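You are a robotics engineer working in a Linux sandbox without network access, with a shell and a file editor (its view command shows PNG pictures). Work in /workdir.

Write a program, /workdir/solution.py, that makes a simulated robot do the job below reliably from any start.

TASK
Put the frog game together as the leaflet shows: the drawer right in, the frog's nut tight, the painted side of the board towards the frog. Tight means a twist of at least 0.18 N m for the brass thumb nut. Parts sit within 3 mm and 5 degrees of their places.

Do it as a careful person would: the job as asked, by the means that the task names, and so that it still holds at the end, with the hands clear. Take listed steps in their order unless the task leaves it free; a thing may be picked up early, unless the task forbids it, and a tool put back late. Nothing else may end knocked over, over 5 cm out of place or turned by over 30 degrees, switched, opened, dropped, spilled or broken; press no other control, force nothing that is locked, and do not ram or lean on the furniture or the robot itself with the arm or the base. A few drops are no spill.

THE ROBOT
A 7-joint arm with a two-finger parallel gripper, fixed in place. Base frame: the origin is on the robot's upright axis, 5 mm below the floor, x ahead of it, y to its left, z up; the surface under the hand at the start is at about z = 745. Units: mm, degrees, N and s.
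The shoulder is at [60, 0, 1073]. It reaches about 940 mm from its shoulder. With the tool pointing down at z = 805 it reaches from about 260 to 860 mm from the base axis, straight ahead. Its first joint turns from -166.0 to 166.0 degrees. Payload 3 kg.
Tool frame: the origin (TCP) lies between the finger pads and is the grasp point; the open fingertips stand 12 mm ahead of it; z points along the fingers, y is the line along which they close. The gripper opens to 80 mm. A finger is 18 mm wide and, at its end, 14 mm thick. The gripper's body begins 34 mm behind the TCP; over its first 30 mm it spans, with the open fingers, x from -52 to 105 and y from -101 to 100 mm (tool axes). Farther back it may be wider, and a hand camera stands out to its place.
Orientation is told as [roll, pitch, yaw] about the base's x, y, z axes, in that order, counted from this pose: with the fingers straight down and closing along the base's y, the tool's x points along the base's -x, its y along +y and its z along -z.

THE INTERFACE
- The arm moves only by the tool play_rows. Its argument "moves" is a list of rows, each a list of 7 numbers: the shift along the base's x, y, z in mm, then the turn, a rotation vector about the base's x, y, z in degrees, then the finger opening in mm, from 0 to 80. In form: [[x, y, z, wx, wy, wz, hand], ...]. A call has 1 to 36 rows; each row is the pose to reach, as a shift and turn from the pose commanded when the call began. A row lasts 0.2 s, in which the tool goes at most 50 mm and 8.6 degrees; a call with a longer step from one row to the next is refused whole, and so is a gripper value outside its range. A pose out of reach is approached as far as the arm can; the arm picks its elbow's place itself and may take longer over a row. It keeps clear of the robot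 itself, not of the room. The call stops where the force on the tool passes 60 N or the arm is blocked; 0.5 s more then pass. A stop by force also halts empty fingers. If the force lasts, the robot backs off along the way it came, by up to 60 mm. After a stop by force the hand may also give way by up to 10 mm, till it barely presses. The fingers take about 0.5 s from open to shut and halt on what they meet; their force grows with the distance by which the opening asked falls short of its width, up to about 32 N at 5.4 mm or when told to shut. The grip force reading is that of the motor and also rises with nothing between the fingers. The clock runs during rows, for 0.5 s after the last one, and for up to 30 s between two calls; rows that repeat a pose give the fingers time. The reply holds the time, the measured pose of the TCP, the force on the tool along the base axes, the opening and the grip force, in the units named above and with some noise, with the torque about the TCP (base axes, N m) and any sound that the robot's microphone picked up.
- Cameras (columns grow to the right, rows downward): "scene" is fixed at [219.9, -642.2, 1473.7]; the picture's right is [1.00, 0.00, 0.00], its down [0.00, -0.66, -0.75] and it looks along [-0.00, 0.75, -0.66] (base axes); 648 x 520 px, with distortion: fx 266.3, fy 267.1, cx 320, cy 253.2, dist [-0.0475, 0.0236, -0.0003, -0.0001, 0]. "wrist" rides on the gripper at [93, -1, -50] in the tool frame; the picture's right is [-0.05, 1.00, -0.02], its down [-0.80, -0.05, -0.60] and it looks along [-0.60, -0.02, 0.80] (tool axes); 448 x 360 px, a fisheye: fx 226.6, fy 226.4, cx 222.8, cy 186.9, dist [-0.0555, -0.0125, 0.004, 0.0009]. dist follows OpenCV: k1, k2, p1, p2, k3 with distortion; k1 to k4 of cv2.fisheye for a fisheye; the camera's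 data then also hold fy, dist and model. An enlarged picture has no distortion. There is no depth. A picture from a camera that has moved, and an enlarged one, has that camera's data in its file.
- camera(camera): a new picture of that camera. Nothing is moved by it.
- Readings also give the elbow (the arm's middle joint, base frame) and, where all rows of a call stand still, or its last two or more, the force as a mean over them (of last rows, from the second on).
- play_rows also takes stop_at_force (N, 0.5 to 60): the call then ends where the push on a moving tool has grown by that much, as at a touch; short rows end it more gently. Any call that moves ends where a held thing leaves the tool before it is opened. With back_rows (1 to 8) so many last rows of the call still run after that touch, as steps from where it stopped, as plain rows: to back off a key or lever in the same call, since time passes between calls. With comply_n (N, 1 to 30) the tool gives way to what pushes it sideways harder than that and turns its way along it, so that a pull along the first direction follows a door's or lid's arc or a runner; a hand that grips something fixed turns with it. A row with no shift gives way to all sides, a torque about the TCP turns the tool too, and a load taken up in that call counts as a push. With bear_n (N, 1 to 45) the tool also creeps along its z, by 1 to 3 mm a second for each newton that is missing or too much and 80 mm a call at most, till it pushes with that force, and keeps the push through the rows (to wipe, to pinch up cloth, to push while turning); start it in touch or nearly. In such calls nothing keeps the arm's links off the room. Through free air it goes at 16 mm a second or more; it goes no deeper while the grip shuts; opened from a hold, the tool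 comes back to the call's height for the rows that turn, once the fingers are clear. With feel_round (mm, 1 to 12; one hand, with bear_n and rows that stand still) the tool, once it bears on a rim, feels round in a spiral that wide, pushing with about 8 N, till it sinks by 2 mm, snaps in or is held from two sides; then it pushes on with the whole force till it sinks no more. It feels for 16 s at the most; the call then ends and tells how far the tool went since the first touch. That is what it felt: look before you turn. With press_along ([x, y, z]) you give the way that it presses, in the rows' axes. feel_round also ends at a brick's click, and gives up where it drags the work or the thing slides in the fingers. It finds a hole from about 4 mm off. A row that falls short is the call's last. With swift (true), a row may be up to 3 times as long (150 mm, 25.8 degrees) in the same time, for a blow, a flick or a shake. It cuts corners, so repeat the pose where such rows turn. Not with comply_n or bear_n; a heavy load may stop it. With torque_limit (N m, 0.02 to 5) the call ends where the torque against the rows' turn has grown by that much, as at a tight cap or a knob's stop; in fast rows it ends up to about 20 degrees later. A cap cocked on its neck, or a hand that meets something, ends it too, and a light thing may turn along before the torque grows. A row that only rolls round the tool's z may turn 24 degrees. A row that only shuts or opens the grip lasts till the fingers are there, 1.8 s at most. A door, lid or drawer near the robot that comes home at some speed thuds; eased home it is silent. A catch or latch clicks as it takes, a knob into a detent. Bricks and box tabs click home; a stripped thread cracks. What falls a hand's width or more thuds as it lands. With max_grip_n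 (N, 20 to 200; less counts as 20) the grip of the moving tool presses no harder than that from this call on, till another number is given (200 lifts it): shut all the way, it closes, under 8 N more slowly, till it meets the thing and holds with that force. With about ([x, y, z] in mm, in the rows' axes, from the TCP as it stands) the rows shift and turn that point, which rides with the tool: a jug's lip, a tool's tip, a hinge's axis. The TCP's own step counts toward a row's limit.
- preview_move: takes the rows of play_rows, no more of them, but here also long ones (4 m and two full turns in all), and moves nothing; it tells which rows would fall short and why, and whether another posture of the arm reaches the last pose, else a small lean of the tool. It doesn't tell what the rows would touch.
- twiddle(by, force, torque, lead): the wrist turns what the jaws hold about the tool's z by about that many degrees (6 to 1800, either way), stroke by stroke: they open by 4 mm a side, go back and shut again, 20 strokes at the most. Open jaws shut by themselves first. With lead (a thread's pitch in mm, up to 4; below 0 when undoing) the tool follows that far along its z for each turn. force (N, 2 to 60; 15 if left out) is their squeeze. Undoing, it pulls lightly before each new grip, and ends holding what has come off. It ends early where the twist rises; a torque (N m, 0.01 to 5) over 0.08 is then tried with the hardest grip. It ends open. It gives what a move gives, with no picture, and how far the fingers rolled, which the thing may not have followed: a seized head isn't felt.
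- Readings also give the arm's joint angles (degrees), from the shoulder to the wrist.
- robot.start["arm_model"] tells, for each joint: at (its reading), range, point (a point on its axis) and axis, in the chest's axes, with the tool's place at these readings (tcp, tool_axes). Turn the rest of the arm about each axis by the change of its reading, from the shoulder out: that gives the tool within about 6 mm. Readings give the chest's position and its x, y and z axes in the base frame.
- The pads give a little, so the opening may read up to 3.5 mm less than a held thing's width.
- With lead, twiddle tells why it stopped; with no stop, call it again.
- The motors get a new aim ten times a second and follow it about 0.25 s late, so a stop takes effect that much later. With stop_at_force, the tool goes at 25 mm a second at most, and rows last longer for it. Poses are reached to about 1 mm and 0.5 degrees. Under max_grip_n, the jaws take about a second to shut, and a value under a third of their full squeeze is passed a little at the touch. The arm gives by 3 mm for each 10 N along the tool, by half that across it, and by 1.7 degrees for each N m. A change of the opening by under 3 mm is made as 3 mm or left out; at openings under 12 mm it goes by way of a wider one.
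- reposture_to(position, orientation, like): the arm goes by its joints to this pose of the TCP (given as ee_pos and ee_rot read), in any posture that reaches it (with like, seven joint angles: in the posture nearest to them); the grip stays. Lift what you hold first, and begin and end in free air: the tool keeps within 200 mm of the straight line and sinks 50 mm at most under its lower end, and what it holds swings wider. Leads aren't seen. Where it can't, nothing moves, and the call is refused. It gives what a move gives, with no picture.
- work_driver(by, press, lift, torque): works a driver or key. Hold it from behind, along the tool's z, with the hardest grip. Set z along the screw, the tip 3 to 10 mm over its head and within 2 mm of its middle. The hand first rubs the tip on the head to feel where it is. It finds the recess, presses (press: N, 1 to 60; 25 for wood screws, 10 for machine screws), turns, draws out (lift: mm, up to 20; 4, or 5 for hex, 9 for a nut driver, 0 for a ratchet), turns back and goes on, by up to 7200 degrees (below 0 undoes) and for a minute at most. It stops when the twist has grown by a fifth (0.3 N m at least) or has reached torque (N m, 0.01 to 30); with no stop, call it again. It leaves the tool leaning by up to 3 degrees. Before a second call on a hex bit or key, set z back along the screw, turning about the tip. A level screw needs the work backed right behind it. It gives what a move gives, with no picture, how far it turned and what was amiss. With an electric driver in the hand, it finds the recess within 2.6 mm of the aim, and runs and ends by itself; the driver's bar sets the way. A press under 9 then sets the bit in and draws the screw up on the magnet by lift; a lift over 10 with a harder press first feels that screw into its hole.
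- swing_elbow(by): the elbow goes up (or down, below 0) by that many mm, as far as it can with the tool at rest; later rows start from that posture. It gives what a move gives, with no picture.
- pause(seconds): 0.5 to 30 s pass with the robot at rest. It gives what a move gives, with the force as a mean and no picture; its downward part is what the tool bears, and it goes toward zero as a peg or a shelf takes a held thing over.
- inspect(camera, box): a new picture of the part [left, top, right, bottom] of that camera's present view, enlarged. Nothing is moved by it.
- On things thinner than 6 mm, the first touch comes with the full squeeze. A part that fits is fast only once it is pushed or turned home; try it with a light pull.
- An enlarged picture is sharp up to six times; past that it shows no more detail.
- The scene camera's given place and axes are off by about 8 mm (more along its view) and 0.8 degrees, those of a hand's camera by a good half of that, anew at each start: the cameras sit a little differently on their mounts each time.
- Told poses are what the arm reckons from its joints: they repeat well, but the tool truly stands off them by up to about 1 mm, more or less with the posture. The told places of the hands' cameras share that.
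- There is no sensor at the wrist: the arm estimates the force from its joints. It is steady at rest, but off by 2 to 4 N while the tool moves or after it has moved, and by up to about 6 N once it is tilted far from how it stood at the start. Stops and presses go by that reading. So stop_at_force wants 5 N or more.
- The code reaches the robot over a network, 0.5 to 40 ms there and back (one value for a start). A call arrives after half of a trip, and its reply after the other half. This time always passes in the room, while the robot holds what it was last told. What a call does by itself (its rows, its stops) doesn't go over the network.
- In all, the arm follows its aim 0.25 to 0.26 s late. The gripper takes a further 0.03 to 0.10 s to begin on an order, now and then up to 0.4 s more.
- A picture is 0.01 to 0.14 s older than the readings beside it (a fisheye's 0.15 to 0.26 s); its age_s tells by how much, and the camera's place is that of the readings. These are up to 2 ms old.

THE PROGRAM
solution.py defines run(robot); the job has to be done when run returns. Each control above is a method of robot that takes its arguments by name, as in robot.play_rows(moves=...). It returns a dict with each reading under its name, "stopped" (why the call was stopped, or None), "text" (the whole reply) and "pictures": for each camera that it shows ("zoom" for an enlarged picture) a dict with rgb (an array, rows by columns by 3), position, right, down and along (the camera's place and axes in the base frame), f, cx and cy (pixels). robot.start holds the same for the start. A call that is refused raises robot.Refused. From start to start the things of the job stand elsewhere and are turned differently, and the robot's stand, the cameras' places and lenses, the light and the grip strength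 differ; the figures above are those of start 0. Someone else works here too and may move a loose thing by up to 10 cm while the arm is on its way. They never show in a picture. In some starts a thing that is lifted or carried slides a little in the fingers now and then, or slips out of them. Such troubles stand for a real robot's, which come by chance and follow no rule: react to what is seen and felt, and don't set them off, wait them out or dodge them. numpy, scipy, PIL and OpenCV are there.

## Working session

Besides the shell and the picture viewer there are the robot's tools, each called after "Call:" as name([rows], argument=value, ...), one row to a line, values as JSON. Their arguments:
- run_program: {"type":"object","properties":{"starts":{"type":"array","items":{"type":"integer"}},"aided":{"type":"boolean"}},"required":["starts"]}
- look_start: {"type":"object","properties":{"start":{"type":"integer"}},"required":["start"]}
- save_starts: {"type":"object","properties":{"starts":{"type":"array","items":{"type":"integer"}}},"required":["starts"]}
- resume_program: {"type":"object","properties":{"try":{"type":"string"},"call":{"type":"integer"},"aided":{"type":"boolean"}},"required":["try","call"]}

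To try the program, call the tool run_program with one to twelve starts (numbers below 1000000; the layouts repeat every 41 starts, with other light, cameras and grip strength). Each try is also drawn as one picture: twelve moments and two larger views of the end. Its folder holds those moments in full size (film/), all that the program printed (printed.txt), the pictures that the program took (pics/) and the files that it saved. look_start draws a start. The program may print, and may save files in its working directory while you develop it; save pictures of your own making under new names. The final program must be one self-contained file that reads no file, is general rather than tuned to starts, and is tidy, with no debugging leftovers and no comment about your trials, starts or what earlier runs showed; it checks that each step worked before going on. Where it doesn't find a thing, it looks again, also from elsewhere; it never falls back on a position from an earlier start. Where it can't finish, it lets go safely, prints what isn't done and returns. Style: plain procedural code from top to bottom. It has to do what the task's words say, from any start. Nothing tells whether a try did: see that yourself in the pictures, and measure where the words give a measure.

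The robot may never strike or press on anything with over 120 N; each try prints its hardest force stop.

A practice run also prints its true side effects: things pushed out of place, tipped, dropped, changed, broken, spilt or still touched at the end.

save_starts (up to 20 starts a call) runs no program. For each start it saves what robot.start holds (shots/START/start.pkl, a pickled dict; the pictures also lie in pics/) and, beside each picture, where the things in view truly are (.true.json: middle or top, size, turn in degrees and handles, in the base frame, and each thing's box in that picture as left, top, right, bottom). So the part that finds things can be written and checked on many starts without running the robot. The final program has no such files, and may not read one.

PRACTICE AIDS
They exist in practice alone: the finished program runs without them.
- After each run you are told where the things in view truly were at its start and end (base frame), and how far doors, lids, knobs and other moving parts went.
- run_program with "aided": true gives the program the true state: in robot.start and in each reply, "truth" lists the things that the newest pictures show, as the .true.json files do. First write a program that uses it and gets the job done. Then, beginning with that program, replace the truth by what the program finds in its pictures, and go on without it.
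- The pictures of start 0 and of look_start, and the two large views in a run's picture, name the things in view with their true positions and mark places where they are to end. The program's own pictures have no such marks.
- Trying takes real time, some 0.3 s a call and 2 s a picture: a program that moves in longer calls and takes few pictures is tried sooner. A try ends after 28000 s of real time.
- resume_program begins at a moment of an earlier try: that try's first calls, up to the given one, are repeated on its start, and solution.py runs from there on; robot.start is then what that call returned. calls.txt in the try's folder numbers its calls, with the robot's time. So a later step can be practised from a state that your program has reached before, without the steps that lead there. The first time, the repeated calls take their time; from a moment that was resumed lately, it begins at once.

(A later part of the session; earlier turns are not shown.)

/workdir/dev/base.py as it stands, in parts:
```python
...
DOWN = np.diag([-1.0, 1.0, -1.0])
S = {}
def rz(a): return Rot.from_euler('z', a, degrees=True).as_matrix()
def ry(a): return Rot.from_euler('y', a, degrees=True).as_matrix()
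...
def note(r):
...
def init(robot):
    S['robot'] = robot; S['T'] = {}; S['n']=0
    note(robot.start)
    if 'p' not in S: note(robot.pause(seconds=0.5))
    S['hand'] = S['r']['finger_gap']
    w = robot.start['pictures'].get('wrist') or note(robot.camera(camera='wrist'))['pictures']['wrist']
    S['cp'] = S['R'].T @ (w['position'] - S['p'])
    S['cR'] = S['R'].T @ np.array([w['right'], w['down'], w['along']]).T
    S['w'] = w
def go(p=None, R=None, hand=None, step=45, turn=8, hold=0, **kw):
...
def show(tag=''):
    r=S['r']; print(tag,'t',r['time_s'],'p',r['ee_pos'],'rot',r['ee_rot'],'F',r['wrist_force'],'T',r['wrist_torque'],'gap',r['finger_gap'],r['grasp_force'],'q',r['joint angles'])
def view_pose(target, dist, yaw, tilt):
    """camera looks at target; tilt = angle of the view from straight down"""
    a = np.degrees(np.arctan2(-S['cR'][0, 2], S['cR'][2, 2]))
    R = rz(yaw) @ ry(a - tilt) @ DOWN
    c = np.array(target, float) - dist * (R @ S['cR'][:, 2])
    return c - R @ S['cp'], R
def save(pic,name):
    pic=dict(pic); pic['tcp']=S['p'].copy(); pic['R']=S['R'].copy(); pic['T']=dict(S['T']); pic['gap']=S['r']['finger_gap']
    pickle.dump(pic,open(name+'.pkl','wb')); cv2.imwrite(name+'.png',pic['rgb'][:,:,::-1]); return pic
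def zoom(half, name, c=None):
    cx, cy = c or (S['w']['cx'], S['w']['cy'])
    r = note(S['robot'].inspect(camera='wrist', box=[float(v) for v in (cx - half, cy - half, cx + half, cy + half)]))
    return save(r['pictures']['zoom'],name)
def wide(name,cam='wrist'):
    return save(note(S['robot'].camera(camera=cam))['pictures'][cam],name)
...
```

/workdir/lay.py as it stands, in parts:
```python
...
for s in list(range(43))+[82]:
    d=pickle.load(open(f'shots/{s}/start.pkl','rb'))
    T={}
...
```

View /tmp/a.png

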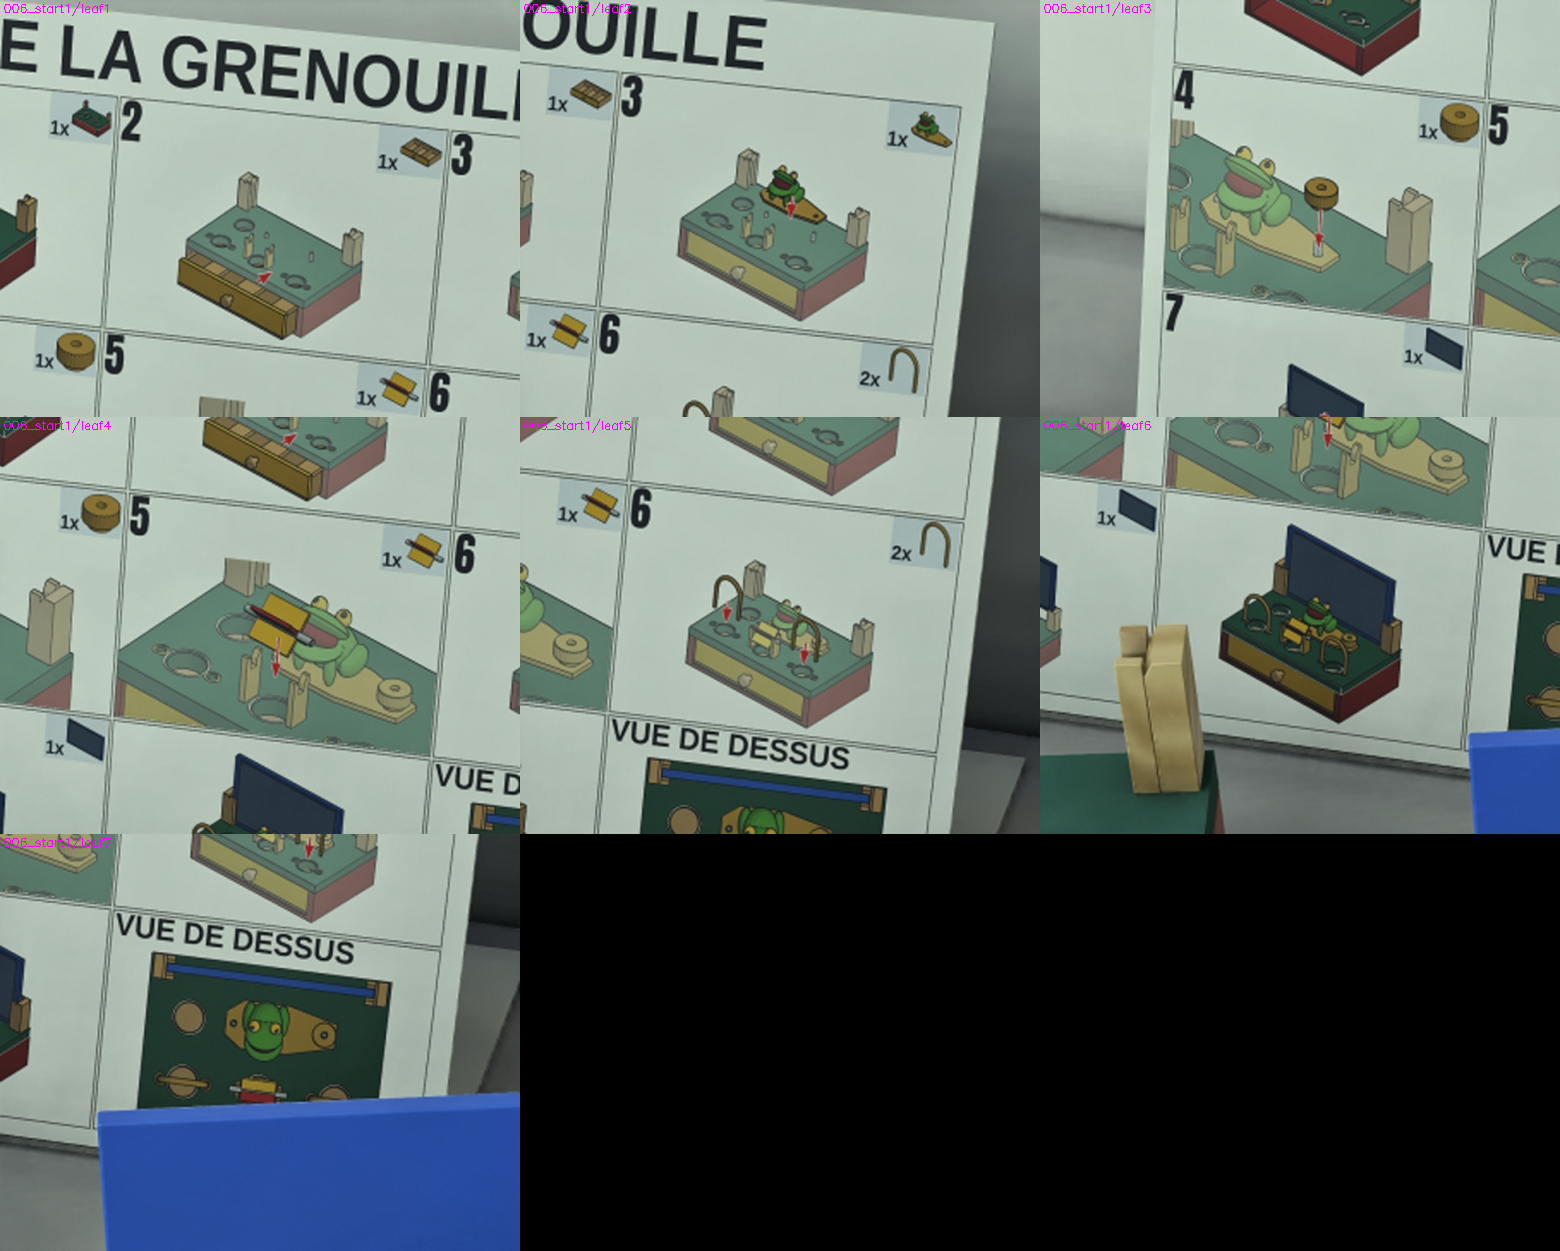

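View /tmp/b.png

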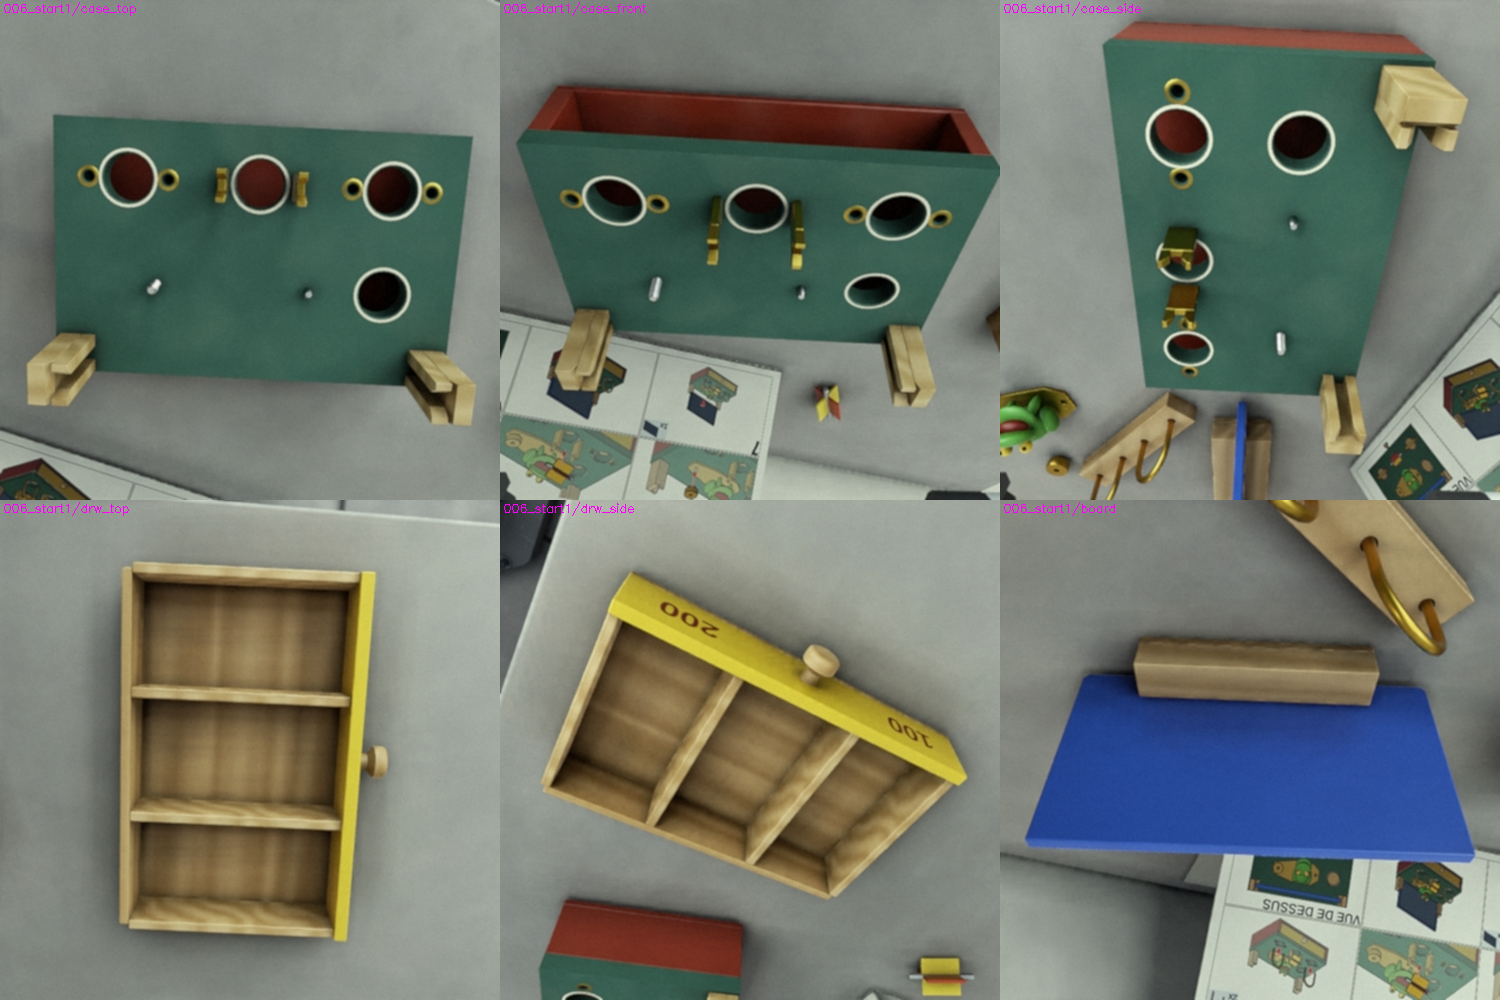

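View /tmp/c.png

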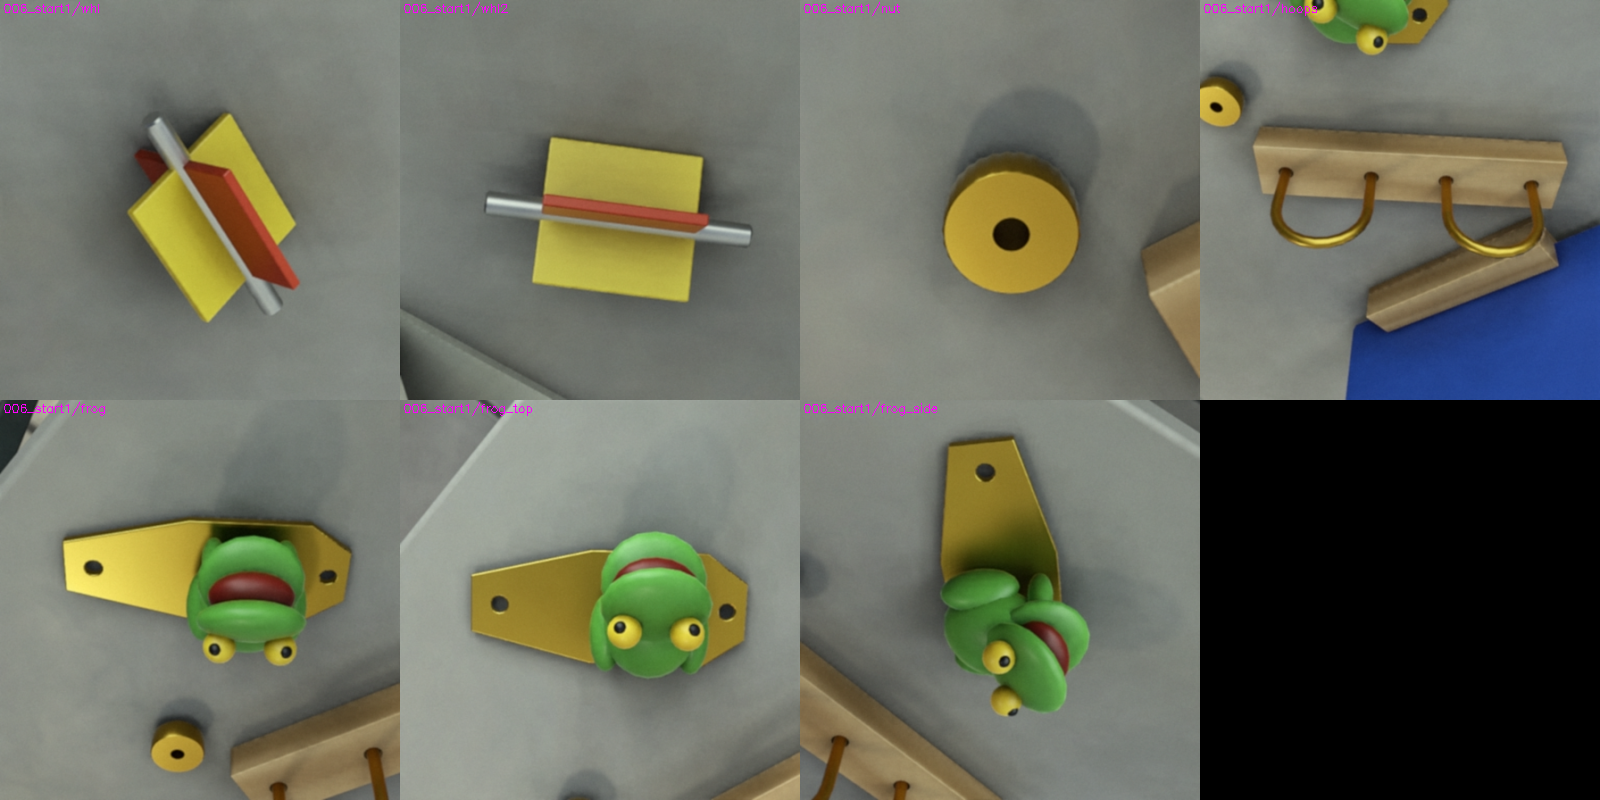

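```bash
cd /workdir; cat > dev/cam.py <<'E'
import numpy as np, cv2, pickle, json
def project(pic,P):
    P=np.asarray(P,float); d=P-pic['position']
    x,y,z=d@pic['right'],d@pic['down'],d@pic['along']
    m=pic.get('model'); fy=pic.get('fy',pic['f'])
    if m=='fisheye':
        r=np.hypot(x,y)+1e-9; t=np.arctan2(r,z); k=pic['dist']; t=np.minimum(t,1.45)
        s=t*(1+k[0]*t**2+k[1]*t**4+k[2]*t**6+k[3]*t**8)/r; u,v=x*s,y*s
    else:
        z=np.maximum(z,1e-3); u,v=x/z,y/z
        if m=='radial':
            k=pic['dist']; r2=u*u+v*v; g=1+k[0]*r2+k[1]*r2**2+k[4]*r2**3
            u,v=u*g+2*k[2]*u*v+k[3]*(r2+2*u*u), v*g+k[2]*(r2+2*v*v)+2*k[3]*u*v
    return np.stack([pic['cx']+pic['f']*u,pic['cy']+fy*v],-1)
def ray(pic,uv):
    uv=np.asarray(uv,float)
    d=pic['along']+((uv[...,0]-pic['cx'])/pic['f'])[...,None]*pic['right']+((uv[...,1]-pic['cy'])/pic['f'])[...,None]*pic['down']
    return d/np.linalg.norm(d,axis=-1,keepdims=True)
def onz(pic,uv,z):
    d=ray(pic,uv); return pic['position']+d*((z-pic['position'][2])/d[...,2])[...,None]
def plane(pic,o,ex,ey,xr,yr,res):
    """image with columns along ex, rows along -ey"""
    xs=np.arange(xr[0],xr[1]+1e-6,res); ys=np.arange(yr[1],yr[0]-1e-6,-res)
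    P=np.asarray(o,float)+xs[None,:,None]*np.asarray(ex,float)+ys[:,None,None]*np.asarray(ey,float)
    uv=project(pic,P).astype(np.float32)
    return cv2.remap(pic['rgb'],uv[...,0],uv[...,1],cv2.INTER_CUBIC)
def grid(im,xr,yr,res,step=10):
    im=np.ascontiguousarray(im); o=im.copy()
    for x in range(int(np.ceil(xr[0]/step))*step,int(xr[1])+1,step):
        c=int(round((x-xr[0])/res)); cv2.line(o,(c,0),(c,im.shape[0]),(255,255,255),1)
    for y in range(int(np.ceil(yr[0]/step))*step,int(yr[1])+1,step):
        c=int(round((yr[1]-y)/res)); cv2.line(o,(0,c),(im.shape[1],c),(255,255,255),1)
    im=cv2.addWeighted(im,.78,o,.22,0)
    for x in range(int(np.ceil(xr[0]/step))*step,int(xr[1])+1,step): cv2.putText(im,str(x),(int((x-xr[0])/res)-8,10),0,.33,(255,0,255))
    for y in range(int(np.ceil(yr[0]/step))*step,int(yr[1])+1,step): cv2.putText(im,str(y),(0,int((yr[1]-y)/res)+3),0,.33,(255,0,255))
    return im
def truth(s):
    T={}
    for c in('scene','wrist'):
        for t in json.load(open(f'/workdir/shots/{s}/pics/000_{c}.true.json'))['things']:
            T[(t['name'],tuple(t['centre']))]=t
    return list(T.values())
def L(f): return pickle.load(open(f,'rb'))
def W(f,im): cv2.imwrite(f,im[:,:,::-1] if im.ndim==3 else im)
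def tile(ims,cols):
    H=max(i.shape[0] for i in ims);Wd=max(i.shape[1] for i in ims)
    ims=[np.pad(i,((0,H-i.shape[0]),(0,Wd-i.shape[1]),(0,0))) for i in ims]
    while len(ims)%cols: ims.append(ims[0]*0)
    return np.vstack([np.hstack(ims[i:i+cols]) for i in range(0,len(ims),cols)])
def ax(a): a=np.radians(a); return np.array([np.cos(a),np.sin(a),0]),np.array([-np.sin(a),np.cos(a),0])
E
cat > /tmp/t.py <<'E'
import sys; sys.path.insert(0,'/workdir/dev')
from cam import *
ims=[]
for s in [3,6,9,10,16,19,20,24,28,30,32,34]:
    d=L(f'shots/{s}/start.pkl'); im=d['pictures']['wrist']['rgb'][::-1,::-1].copy(); cv2.putText(im,str(s),(5,20),0,.7,(255,0,255),2); ims.append(im[:,20:420])
W('/tmp/a.png',tile(ims,4))
E
python3 /tmp/t.py
```

```text
(no output)
```

View /tmp/a.png

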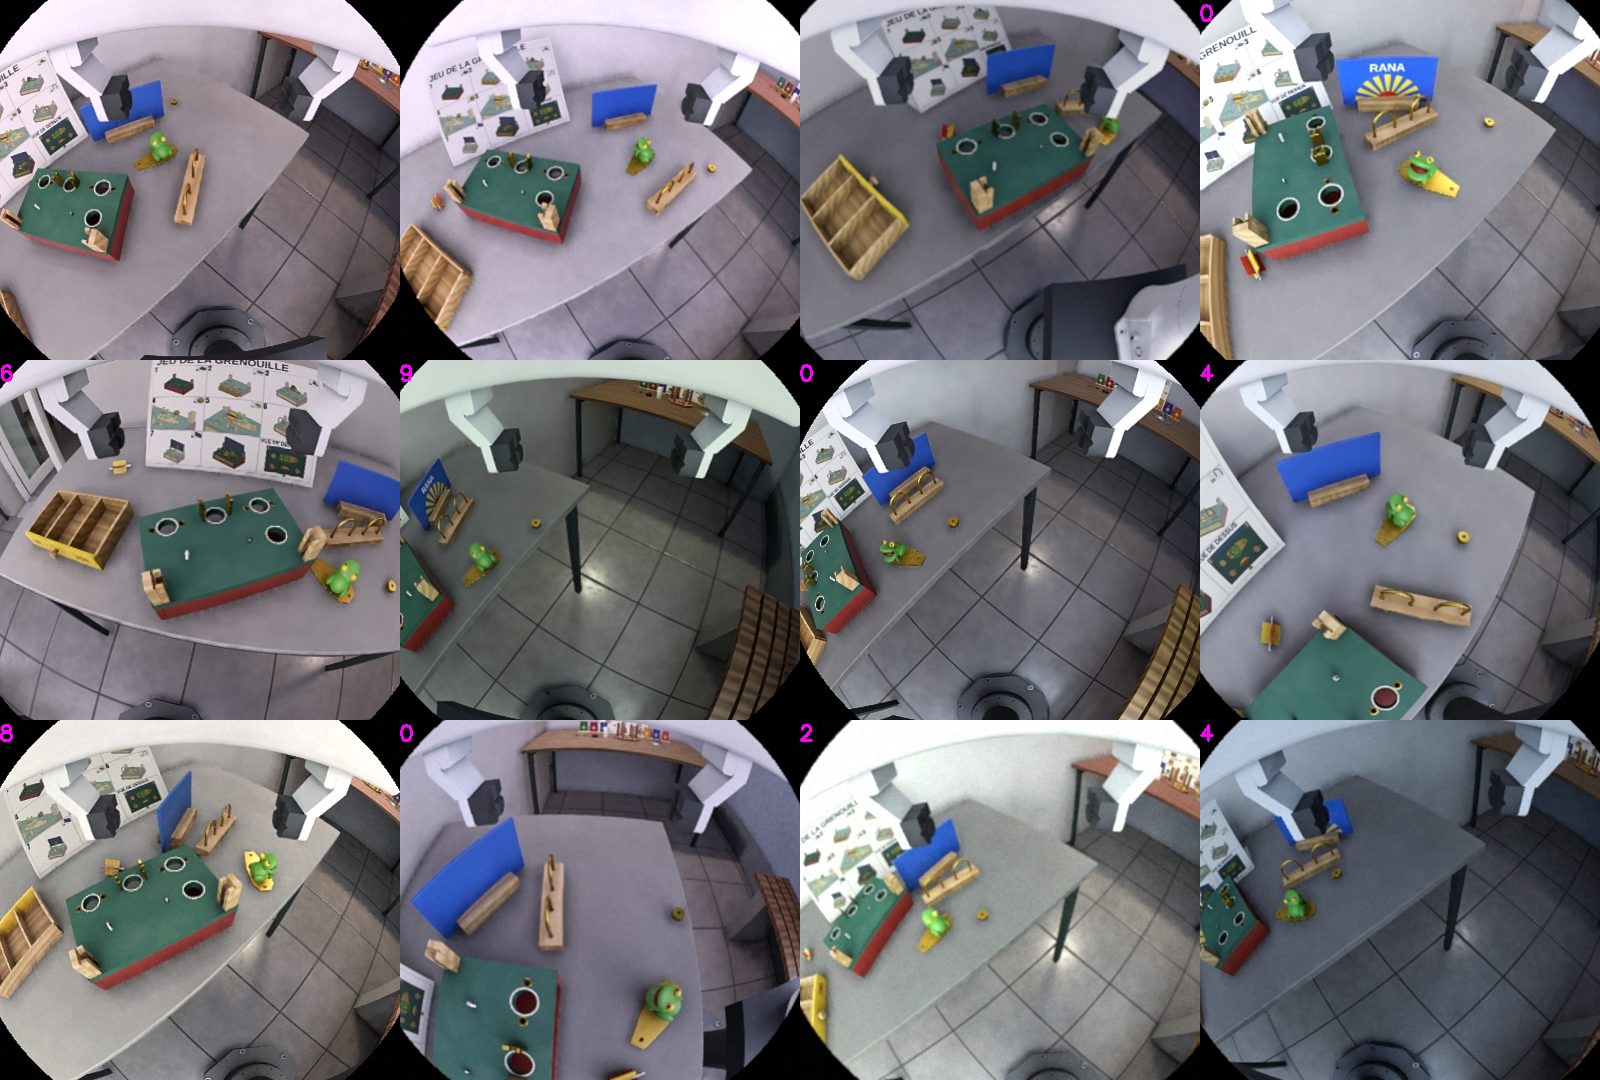

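```bash
cd /workdir; cat >> dev/base.py <<'E'
SH=np.array([60.,0,1073])
def azim(p): return np.degrees(np.arctan2(p[1]-SH[1],p[0]-SH[0]))
def polar(a,r,z): return np.array([SH[0]+r*np.cos(np.radians(a)),r*np.sin(np.radians(a)),z])
def proj(pic,P):
    d=np.asarray(P,float)-pic['position']; x,y,z=d@pic['right'],d@pic['down'],d@pic['along']
    u,v=x/z,y/z; k=pic['dist']; r2=u*u+v*v; g=1+k[0]*r2+k[1]*r2**2
    return np.array([pic['cx']+pic['f']*u*g,pic['cy']+pic['f']*v*g])
def scene(P,radius,name):
    if 'sc' not in S: S['sc']=S['robot'].start['pictures'].get('scene') or S['robot'].camera(camera='scene')['pictures']['scene']
    pic=S['sc']; u,v=proj(pic,P); h=pic['f']*radius/((P-pic['position'])@pic['along'])
    try: return save(note(S['robot'].inspect(camera='scene',box=[float(x) for x in (u-h*1.25,v-h,u+h*1.25,v+h)]))['pictures']['zoom'],name)
    except S['robot'].Refused as e: print(e)
E
cat > dev/e2.py <<'E'
def run(robot):
    init(robot); T=S['T']
    go([*S['p'][:2],1150])
    a0=azim(T['frog game case']['centre'])
    for i,a in enumerate((-32,0,32)):
        go(*view_pose(polar(a0+a,640,740),500,a0+a,14)); show(i)
        wide(f'sv{i}'); zoom(125,f'sz{i}')
    wide('sc','scene')
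    pickle.dump(S['T'],open('T.pkl','wb'))
E
cat > dev/e3.py <<'E'
def run(robot):
    init(robot); T=S['T']
    c=robot.start['pictures']['scene']['position']
    go([450,0,1200]);
    p=np.array([520,-300,1330.])
    d=p-c; a=np.degrees(np.arctan2(d[1],d[0])); el=np.degrees(np.arctan2(-d[2],np.hypot(*d[:2])))
    for i,(y,h) in enumerate(((0,80),(0,10),(-90,10),(-90,80))):
        go(p,rz(a)@ry(el)@rz(y)@DOWN,hand=h,hold=3); show()
        scene(S['p']+[0,0,60],120,f'g{i}')
        if i<3: scene(S['p']+[0,0,15],45,f'gz{i}')
        if i<2: wide(f'gw{i}')
E
cat dev/base.py dev/e3.py > solution.py
```

```text
(no output)
```

Call:
run_program(starts=[1], aided=true)

```text
start 1: the program ran to its end; ended at 12 s after 14 calls; force stops 0; side effects: none; picture: runs/007_start1/film.png
truly, at the start (base frame, mm): frog game case middle [606.0, 215.0, 810.0], turned -39.0 degrees; scoring drawer middle [369.0, 476.0, 771.0], turned -147.0 degrees; green frog middle [650.0, -142.0, 778.0], turned -111.0 degrees; paddle wheel middle [714.0, 508.0, 761.0], turned -116.0 degrees; painted back board middle [867.0, -2.0, 817.0], turned 142.0 degrees; brass hoop middle [755.0, -29.0, 788.0], turned 102.0 degrees; brass hoop middle [774.0, -122.0, 788.0], turned 102.0 degrees; brass thumb nut middle [746.0, -188.0, 755.0], turned 3.0 degrees
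truly, at the end (base frame, mm): frog game case middle [606.0, 215.0, 810.0], turned -39.0 degrees; scoring drawer middle [369.0, 476.0, 771.0], turned -147.0 degrees; green frog middle [650.0, -142.0, 778.0], turned -111.0 degrees; paddle wheel middle [714.0, 508.0, 761.0], turned -116.0 degrees; painted back board middle [867.0, -2.0, 817.0], turned 142.0 degrees; brass hoop middle [755.0, -29.0, 788.0], turned 102.0 degrees; brass hoop middle [774.0, -122.0, 788.0], turned 102.0 degrees; brass thumb nut middle [746.0, -188.0, 755.0], turned 3.0 degrees
 t 5.3 p [520.0, -298.9, 1329.8] rot [0.1, 17.7, 49.4] F [-1.2, -0.5, 0.2] T [0.04, -0.25, 0.03] gap 80.0 0.1 q [29.1, 10.0, -63.0, 74.6, -8.9, 103.0, -85.0]
 t 6.8 p [520.1, -300.0, 1329.8] rot [0.1, 18.0, 49.4] F [-0.4, -0.9, 0.6] T [0.1, -0.11, 0.03] gap 9.3 0.1 q [28.9, 10.2, -63.0, 74.5, -9.0, 103.0, -85.1]
 t 10.5 p [520.5, -299.8, 1330.4] rot [-18.2, 0.1, -40.4] F [-0.9, -2.2, 0.2] T [0.48, -0.19, -0.05] gap 9.3 0.0 q [38.4, 16.9, -79.3, 74.4, -1.7, 102.5, -0.4]
 t 12.0 p [519.8, -300.9, 1329.6] rot [-17.7, 0.1, -40.8] F [0.2, -2.0, 0.3] T [0.47, -0.08, 0.01] gap 79.8 0.0 q [38.3, 16.7, -79.3, 74.5, -1.3, 102.5, 0.0]
```

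```bash
cd /workdir; cat > /tmp/t.py <<'E'
import sys; sys.path.insert(0,'/workdir/dev')
from cam import *
ims=[]
for n,k in (('g0',1),('g1',1),('g2',0)):
    p=L(f'runs/007_start1/{n}.pkl'); R=p['R']
    ims.append(grid(plane(p,p['tcp'],R[:,k],-R[:,2],(-130,130),(-40,170),.5),(-130,130),(-40,170),.5,20))
for n,k in (('gz0',1),('gz1',1),('gz2',0)):
    p=L(f'runs/007_start1/{n}.pkl'); R=p['R']
    ims.append(grid(plane(p,p['tcp'],R[:,k],-R[:,2],(-52,52),(-30,60),.2),(-52,52),(-30,60),.2))
ims+= [L(f'runs/007_start1/gw{i}.pkl')['rgb'] for i in (0,1)]
W('/tmp/a.png',tile(ims,3))
E
python3 /tmp/t.py; cat dev/base.py dev/e2.py > solution.py
```

```text
(no output)
```

View /tmp/a.png

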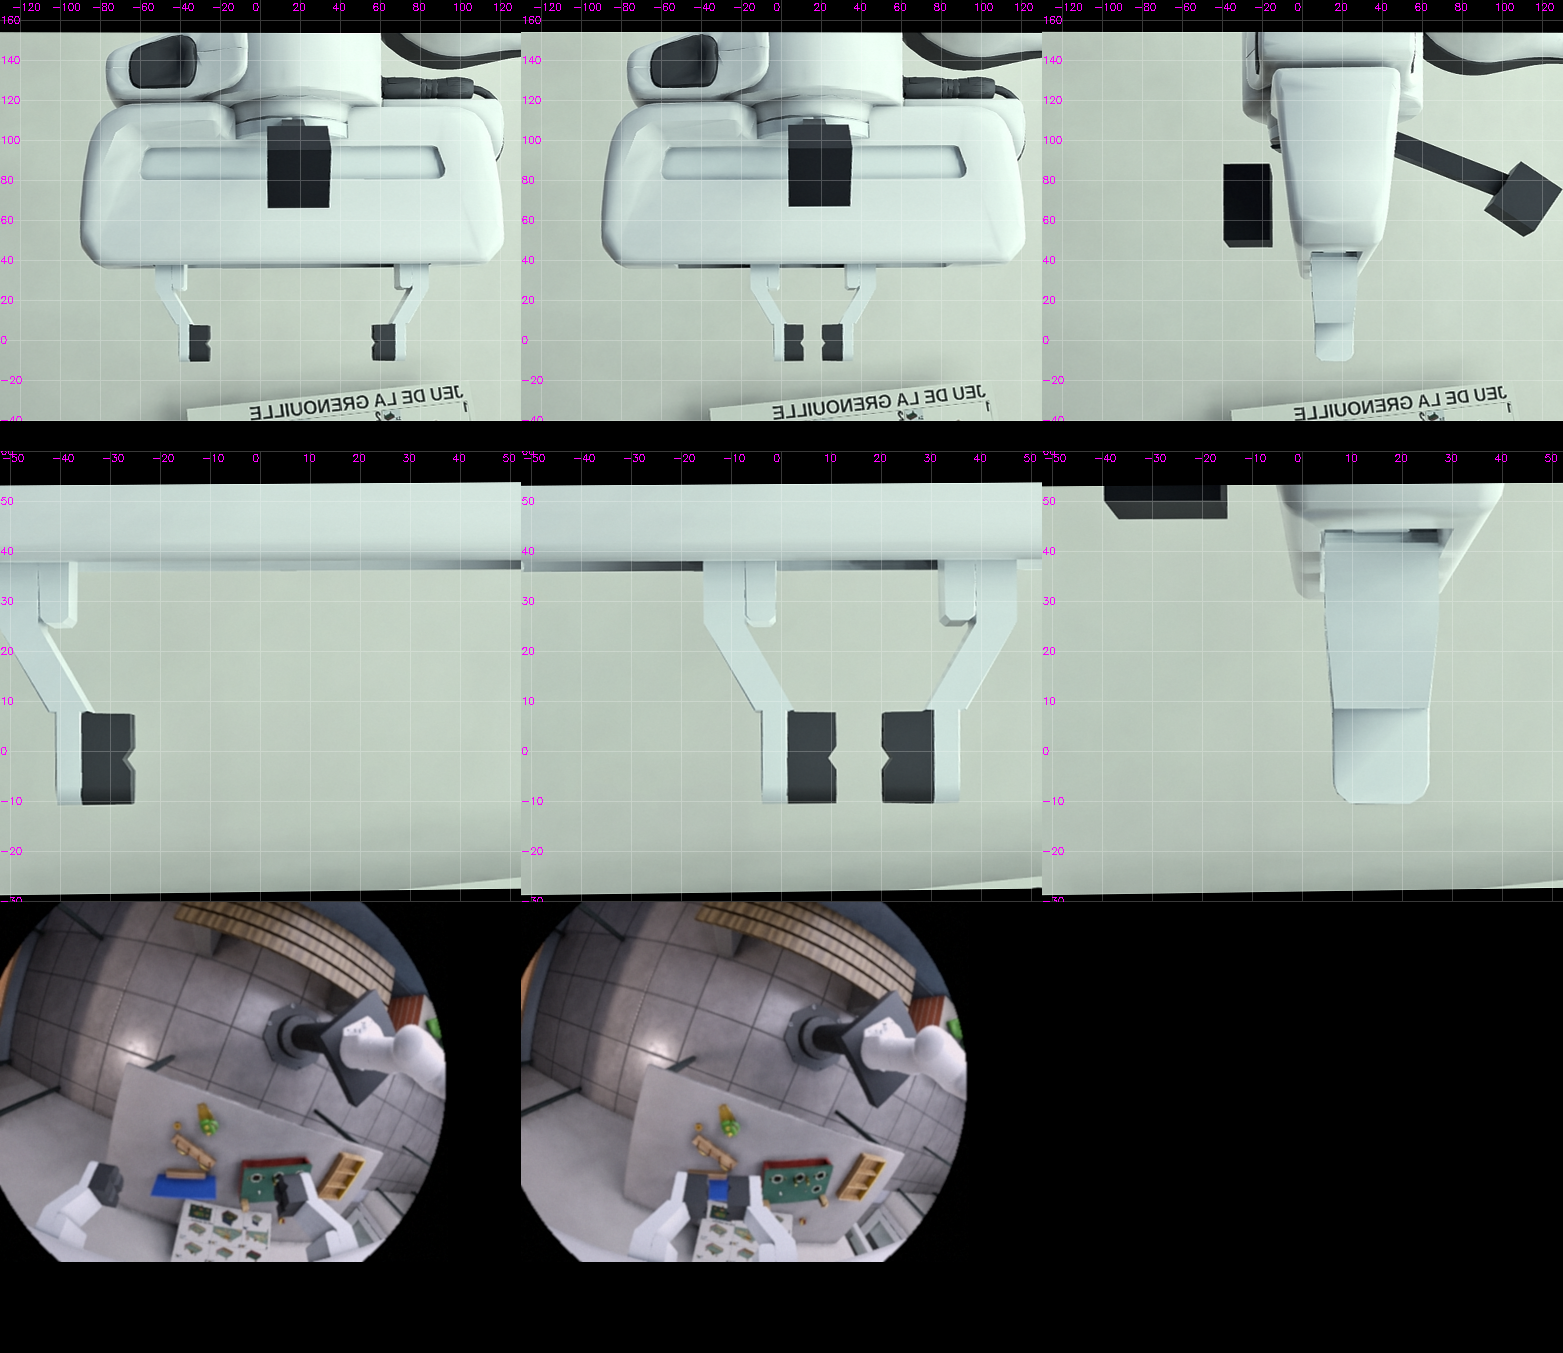

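Call:
run_program(starts=[3,6,9,16,28,30], aided=true)

```text
start 3: the program ran to its end; ended at 7 s after 11 calls; force stops 0; side effects: none; picture: runs/008_start3/film.png
truly, at the start (base frame, mm): frog game case middle [442.0, 356.0, 796.0], turned 83.0 degrees; scoring drawer middle [123.0, 557.0, 761.0], turned -54.0 degrees; green frog middle [598.0, 194.0, 768.0], turned 121.0 degrees; paddle wheel middle [336.0, 664.0, 752.0], turned 23.0 degrees; painted back board middle [699.0, 273.0, 802.0], turned 115.0 degrees; brass hoop middle [549.0, 102.0, 776.0], turned -13.0 degrees; brass hoop middle [466.0, 121.0, 776.0], turned -13.0 degrees; brass thumb nut middle [802.0, 154.0, 747.0], turned 58.0 degrees; drilled block middle [508.0, 111.0, 749.0], turned 167.0 degrees
truly, at the end (base frame, mm): frog game case middle [442.0, 356.0, 796.0], turned 83.0 degrees; scoring drawer middle [123.0, 557.0, 761.0], turned -54.0 degrees; green frog middle [598.0, 194.0, 768.0], turned 121.0 degrees; paddle wheel middle [336.0, 664.0, 752.0], turned 23.0 degrees; painted back board middle [699.0, 273.0, 802.0], turned 115.0 degrees; brass hoop middle [549.0, 102.0, 776.0], turned -13.0 degrees; brass hoop middle [466.0, 121.0, 776.0], turned -13.0 degrees; brass thumb nut middle [802.0, 154.0, 747.0], turned 58.0 degrees
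0 t 2.8 p [636.5, 122.3, 1146.9] rot [-0.3, 19.2, 11.0] F [1.2, -1.3, -0.3] T [0.2, 0.13, -0.04] gap 80.0 0.1 q [51.5, 27.5, -52.8, 78.3, 17.7, 103.4, -11.4]
1 t 4.9 p [482.9, 408.0, 1147.6] rot [0.0, 19.2, 43.0] F [2.1, -1.3, 0.6] T [0.22, 0.25, 0.03] gap 80.0 0.1 q [75.8, 23.5, -41.2, 78.9, 12.8, 102.2, -7.8]
2 t 7.1 p [203.2, 571.0, 1147.8] rot [0.0, 18.9, 75.2] F [-0.5, -0.6, 1.5] T [0.07, -0.08, -0.02] gap 80.0 0.1 q [96.3, 20.5, -25.7, 79.2, 7.4, 101.1, -4.4]

start 6: the program ran to its end; ended at 9 s after 11 calls; force stops 0; side effects: none; picture: runs/008_start6/film.png
truly, at the start (base frame, mm): frog game case middle [604.0, 367.0, 801.0], turned 83.0 degrees; scoring drawer middle [365.0, 565.0, 764.0], turned -107.0 degrees; green frog middle [760.0, 90.0, 771.0], turned 148.0 degrees; paddle wheel middle [557.0, 613.0, 754.0], turned 52.0 degrees; painted back board middle [930.0, 135.0, 807.0], turned 118.0 degrees; brass hoop middle [634.0, 41.0, 780.0], turned 135.0 degrees; brass hoop middle [698.0, -23.0, 780.0], turned 135.0 degrees; brass thumb nut middle [746.0, -125.0, 748.0], turned 23.0 degrees; drilled block middle [666.0, 9.0, 750.0], turned -45.0 degrees
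truly, at the end (base frame, mm): frog game case middle [604.0, 367.0, 801.0], turned 83.0 degrees; scoring drawer middle [365.0, 565.0, 764.0], turned -107.0 degrees; green frog middle [760.0, 90.0, 771.0], turned 148.0 degrees; paddle wheel middle [557.0, 613.0, 754.0], turned 52.0 degrees; painted back board middle [930.0, 135.0, 807.0], turned 118.0 degrees; brass hoop middle [634.0, 41.0, 780.0], turned 135.0 degrees; brass hoop middle [698.0, -23.0, 780.0], turned 135.0 degrees; brass thumb nut middle [746.0, -125.0, 748.0], turned 23.0 degrees
0 t 3.2 p [639.4, 44.5, 1145.2] rot [0.2, 24.6, 2.1] F [2.5, 1.5, -2.4] T [0.05, 0.38, 0.32] gap 80.0 0.1 q [11.4, 22.6, -9.7, 74.5, 3.9, 107.8, 0.0]
1 t 6.2 p [532.2, 342.6, 1144.3] rot [-0.3, 24.6, 33.8] F [-0.6, 1.2, -2.0] T [0.12, -0.02, 0.3] gap 80.0 0.0 q [31.3, 22.9, 5.8, 74.0, -1.2, 107.8, 3.2]
2 t 8.4 p [275.2, 540.9, 1144.4] rot [-0.1, 24.5, 66.3] F [0.4, -1.0, -2.8] T [0.33, -0.07, 0.18] gap 80.0 0.1 q [52.0, 23.6, 21.2, 74.4, -5.7, 107.9, 6.5]

start 9: the program ran to its end; ended at 10 s after 11 calls; force stops 0; side effects: none; picture: runs/008_start9/film.png
truly, at the start (base frame, mm): frog game case middle [399.0, 281.0, 803.0], turned 123.0 degrees; scoring drawer middle [267.0, 614.0, 764.0], turned 57.0 degrees; green frog middle [551.0, 23.0, 771.0], turned 144.0 degrees; paddle wheel middle [486.0, 436.0, 754.0], turned -176.0 degrees; painted back board middle [715.0, 260.0, 810.0], turned 123.0 degrees; brass hoop middle [620.0, 119.0, 781.0], turned 106.0 degrees; brass hoop middle [647.0, 27.0, 781.0], turned -74.0 degrees; brass thumb nut middle [784.0, 20.0, 747.0], turned -124.0 degrees
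truly, at the end (base frame, mm): frog game case middle [399.0, 281.0, 803.0], turned 123.0 degrees; scoring drawer middle [267.0, 614.0, 764.0], turned 57.0 degrees; green frog middle [551.0, 23.0, 771.0], turned 144.0 degrees; paddle wheel middle [486.0, 436.0, 754.0], turned -176.0 degrees; painted back board middle [715.0, 260.0, 810.0], turned 123.0 degrees; brass hoop middle [620.0, 119.0, 781.0], turned 106.0 degrees; brass hoop middle [647.0, 27.0, 781.0], turned -74.0 degrees; brass thumb nut middle [784.0, 20.0, 747.0], turned -124.0 degrees
0 t 4.6 p [637.9, 87.2, 1152.7] rot [-0.2, 20.3, 7.8] F [-1.4, -1.3, 1.1] T [0.13, -0.13, -0.02] gap 79.9 0.1 q [42.9, 24.9, -45.2, 77.6, 14.1, 104.6, -9.3]
1 t 7.6 p [504.2, 379.6, 1153.0] rot [0.3, 20.6, 39.4] F [-1.5, -0.1, -0.2] T [-0.04, -0.18, 0.11] gap 79.9 0.1 q [64.8, 22.1, -31.5, 77.3, 9.7, 104.3, -5.6]
2 t 9.8 p [235.3, 556.4, 1152.6] rot [-0.3, 20.2, 72.0] F [0.8, -1.7, 0.5] T [0.19, -0.02, -0.03] gap 79.9 0.1 q [86.0, 19.7, -16.9, 78.3, 4.4, 102.9, -2.8]

start 16: the program ran to its end; ended at 8 s after 11 calls; force stops 0; side effects: none; picture: runs/008_start16/film.png
truly, at the start (base frame, mm): frog game case middle [558.0, -220.0, 812.0], turned 107.0 degrees; scoring drawer middle [627.0, 111.0, 772.0], turned -106.0 degrees; green frog middle [512.0, -440.0, 780.0], turned 39.0 degrees; paddle wheel middle [851.0, 54.0, 762.0], turned -85.0 degrees; painted back board middle [690.0, -593.0, 819.0], turned 78.0 degrees; brass hoop middle [601.0, -482.0, 789.0], turned 95.0 degrees; brass hoop middle [609.0, -579.0, 789.0], turned 95.0 degrees; brass thumb nut middle [472.0, -597.0, 756.0], turned 118.0 degrees
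truly, at the end (base frame, mm): frog game case middle [558.0, -220.0, 812.0], turned 107.0 degrees; scoring drawer middle [627.0, 111.0, 772.0], turned -106.0 degrees; green frog middle [512.0, -440.0, 780.0], turned 39.0 degrees; paddle wheel middle [851.0, 54.0, 762.0], turned -85.0 degrees; painted back board middle [690.0, -593.0, 819.0], turned 78.0 degrees; brass hoop middle [601.0, -482.0, 789.0], turned 95.0 degrees; brass hoop middle [609.0, -579.0, 789.0], turned 95.0 degrees; brass thumb nut middle [472.0, -597.0, 756.0], turned 118.0 degrees
0 t 3.1 p [367.3, -503.4, 1150.0] rot [-0.1, 20.8, -55.9] F [0.5, 0.5, -0.9] T [0.02, 0.08, 0.1] gap 79.9 0.1 q [-31.7, 24.2, -35.0, 75.8, 10.0, 104.6, -10.1]
1 t 5.3 p [585.7, -264.5, 1149.6] rot [-0.2, 20.9, -23.8] F [-1.2, -0.9, -0.7] T [0.27, -0.11, 0.04] gap 79.9 0.1 q [-10.5, 21.7, -20.4, 76.3, 4.8, 104.0, -6.7]
2 t 7.6 p [647.3, 54.2, 1150.0] rot [0.2, 20.7, 8.2] F [-1.1, -0.4, 0.4] T [0.1, -0.05, 0.04] gap 79.9 0.0 q [9.4, 20.9, -4.9, 76.0, 0.6, 103.8, -3.7]

start 28: the program ran to its end; ended at 8 s after 11 calls; force stops 0; side effects: none; picture: runs/008_start28/film.png
truly, at the start (base frame, mm): frog game case middle [511.0, 333.0, 804.0], turned 120.0 degrees; scoring drawer middle [450.0, 637.0, 767.0], turned 141.0 degrees; green frog middle [636.0, 117.0, 774.0], turned 9.0 degrees; paddle wheel middle [637.0, 430.0, 758.0], turned -100.0 degrees; painted back board middle [780.0, 293.0, 810.0], turned 165.0 degrees; brass hoop middle [714.0, 218.0, 783.0], turned 151.0 degrees; brass hoop middle [790.0, 176.0, 783.0], turned 151.0 degrees; brass thumb nut middle [768.0, -19.0, 753.0], turned 113.0 degrees; drilled block middle [752.0, 197.0, 755.0], turned -29.0 degrees
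truly, at the end (base frame, mm): frog game case middle [511.0, 333.0, 804.0], turned 120.0 degrees; scoring drawer middle [450.0, 637.0, 767.0], turned 141.0 degrees; green frog middle [636.0, 117.0, 774.0], turned 9.0 degrees; paddle wheel middle [637.0, 430.0, 758.0], turned -100.0 degrees; painted back board middle [780.0, 293.0, 810.0], turned 165.0 degrees; brass hoop middle [714.0, 218.0, 783.0], turned 151.0 degrees; brass hoop middle [790.0, 176.0, 783.0], turned 151.0 degrees; brass thumb nut middle [768.0, -19.0, 753.0], turned 113.0 degrees
0 t 3.0 p [644.5, 56.2, 1148.5] rot [0.1, 20.1, 4.4] F [-1.6, -0.6, -0.1] T [-0.06, -0.09, -0.11] gap 80.0 0.0 q [18.4, 20.4, -16.6, 77.8, 5.1, 102.7, -2.3]
1 t 6.1 p [526.1, 356.6, 1149.2] rot [0.0, 19.7, 36.6] F [-1.3, -0.4, 0.0] T [0.02, -0.01, -0.03] gap 80.0 0.2 q [39.8, 19.3, -3.1, 78.5, 1.1, 101.9, 0.2]
2 t 8.3 p [266.0, 549.9, 1150.0] rot [-0.5, 19.6, 68.2] F [-1.2, -1.0, 0.5] T [0.14, 0.0, -0.05] gap 80.0 0.1 q [58.8, 19.8, 13.4, 78.3, -3.8, 102.1, 3.8]

start 30: the program ran to its end; ended at 8 s after 11 calls; force stops 0; side effects: none; picture: runs/008_start30/film.png
truly, at the start (base frame, mm): frog game case middle [96.0, 628.0, 803.0], turned -1.0 degrees; scoring drawer middle [-308.0, 634.0, 764.0], turned 133.0 degrees; green frog middle [172.0, 400.0, 771.0], turned 147.0 degrees; paddle wheel middle [63.0, 449.0, 754.0], turned -70.0 degrees; painted back board middle [369.0, 706.0, 810.0], turned 145.0 degrees; brass hoop middle [321.0, 565.0, 781.0], turned 4.0 degrees; brass hoop middle [414.0, 572.0, 781.0], turned -175.0 degrees; brass thumb nut middle [348.0, 336.0, 748.0], turned 53.0 degrees; drilled block middle [367.0, 568.0, 750.0], turned 5.0 degrees; grooved block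 middle [369.0, 706.0, 754.0], turned -35.0 degrees
truly, at the end (base frame, mm): frog game case middle [96.0, 628.0, 803.0], turned -1.0 degrees; scoring drawer middle [-308.0, 634.0, 764.0], turned 133.0 degrees; green frog middle [172.0, 400.0, 771.0], turned 147.0 degrees; paddle wheel middle [63.0, 449.0, 754.0], turned -70.0 degrees; painted back board middle [369.0, 706.0, 810.0], turned 145.0 degrees; brass hoop middle [321.0, 565.0, 781.0], turned 4.0 degrees; brass hoop middle [414.0, 572.0, 781.0], turned -175.0 degrees; brass thumb nut middle [348.0, 336.0, 748.0], turned 53.0 degrees
0 t 3.4 p [386.4, 483.1, 1152.3] rot [0.0, 21.5, 55.0] F [-0.4, 4.1, 0.2] T [-0.66, -0.05, 0.1] gap 80.1 0.0 q [57.7, 20.1, -2.4, 76.8, 0.9, 104.6, 0.4]
1 t 5.6 p [81.6, 582.1, 1152.3] rot [-0.3, 21.5, 86.2] F [0.9, 0.6, -0.5] T [-0.05, 0.12, 0.09] gap 80.1 0.1 q [79.1, 20.3, 11.1, 77.0, -2.8, 104.6, 3.7]
2 t 7.8 p [-230.9, 505.4, 1152.0] rot [0.0, 21.5, 118.9] F [0.0, 1.5, -0.2] T [-0.21, 0.16, 0.19] gap 80.1 0.0 q [100.5, 21.6, 24.8, 76.8, -6.7, 104.9, 6.1]
```

```bash
cd /workdir; cat > /tmp/t.py <<'E'
import sys; sys.path.insert(0,'/workdir/dev')
from cam import *
ims=[]
for s in [3,6,9,16,28,30]:
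    p=L(f'runs/008_start{s}/sv1.pkl'); c=p['T']['frog game case']; a=np.degrees(np.arctan2(c['centre'][1],c['centre'][0]-60))
    ex,ey=ax(a-90)
    ims.append(grid(plane(p,[60,0,c['foot_top_z'][0]],ex,ey,(-600,600),(250,1150),1.6),(-600,600),(250,1150),1.6,100))
W('/tmp/a.png',tile(ims,2))
E
python3 /tmp/t.py
```

```text
(no output)
```

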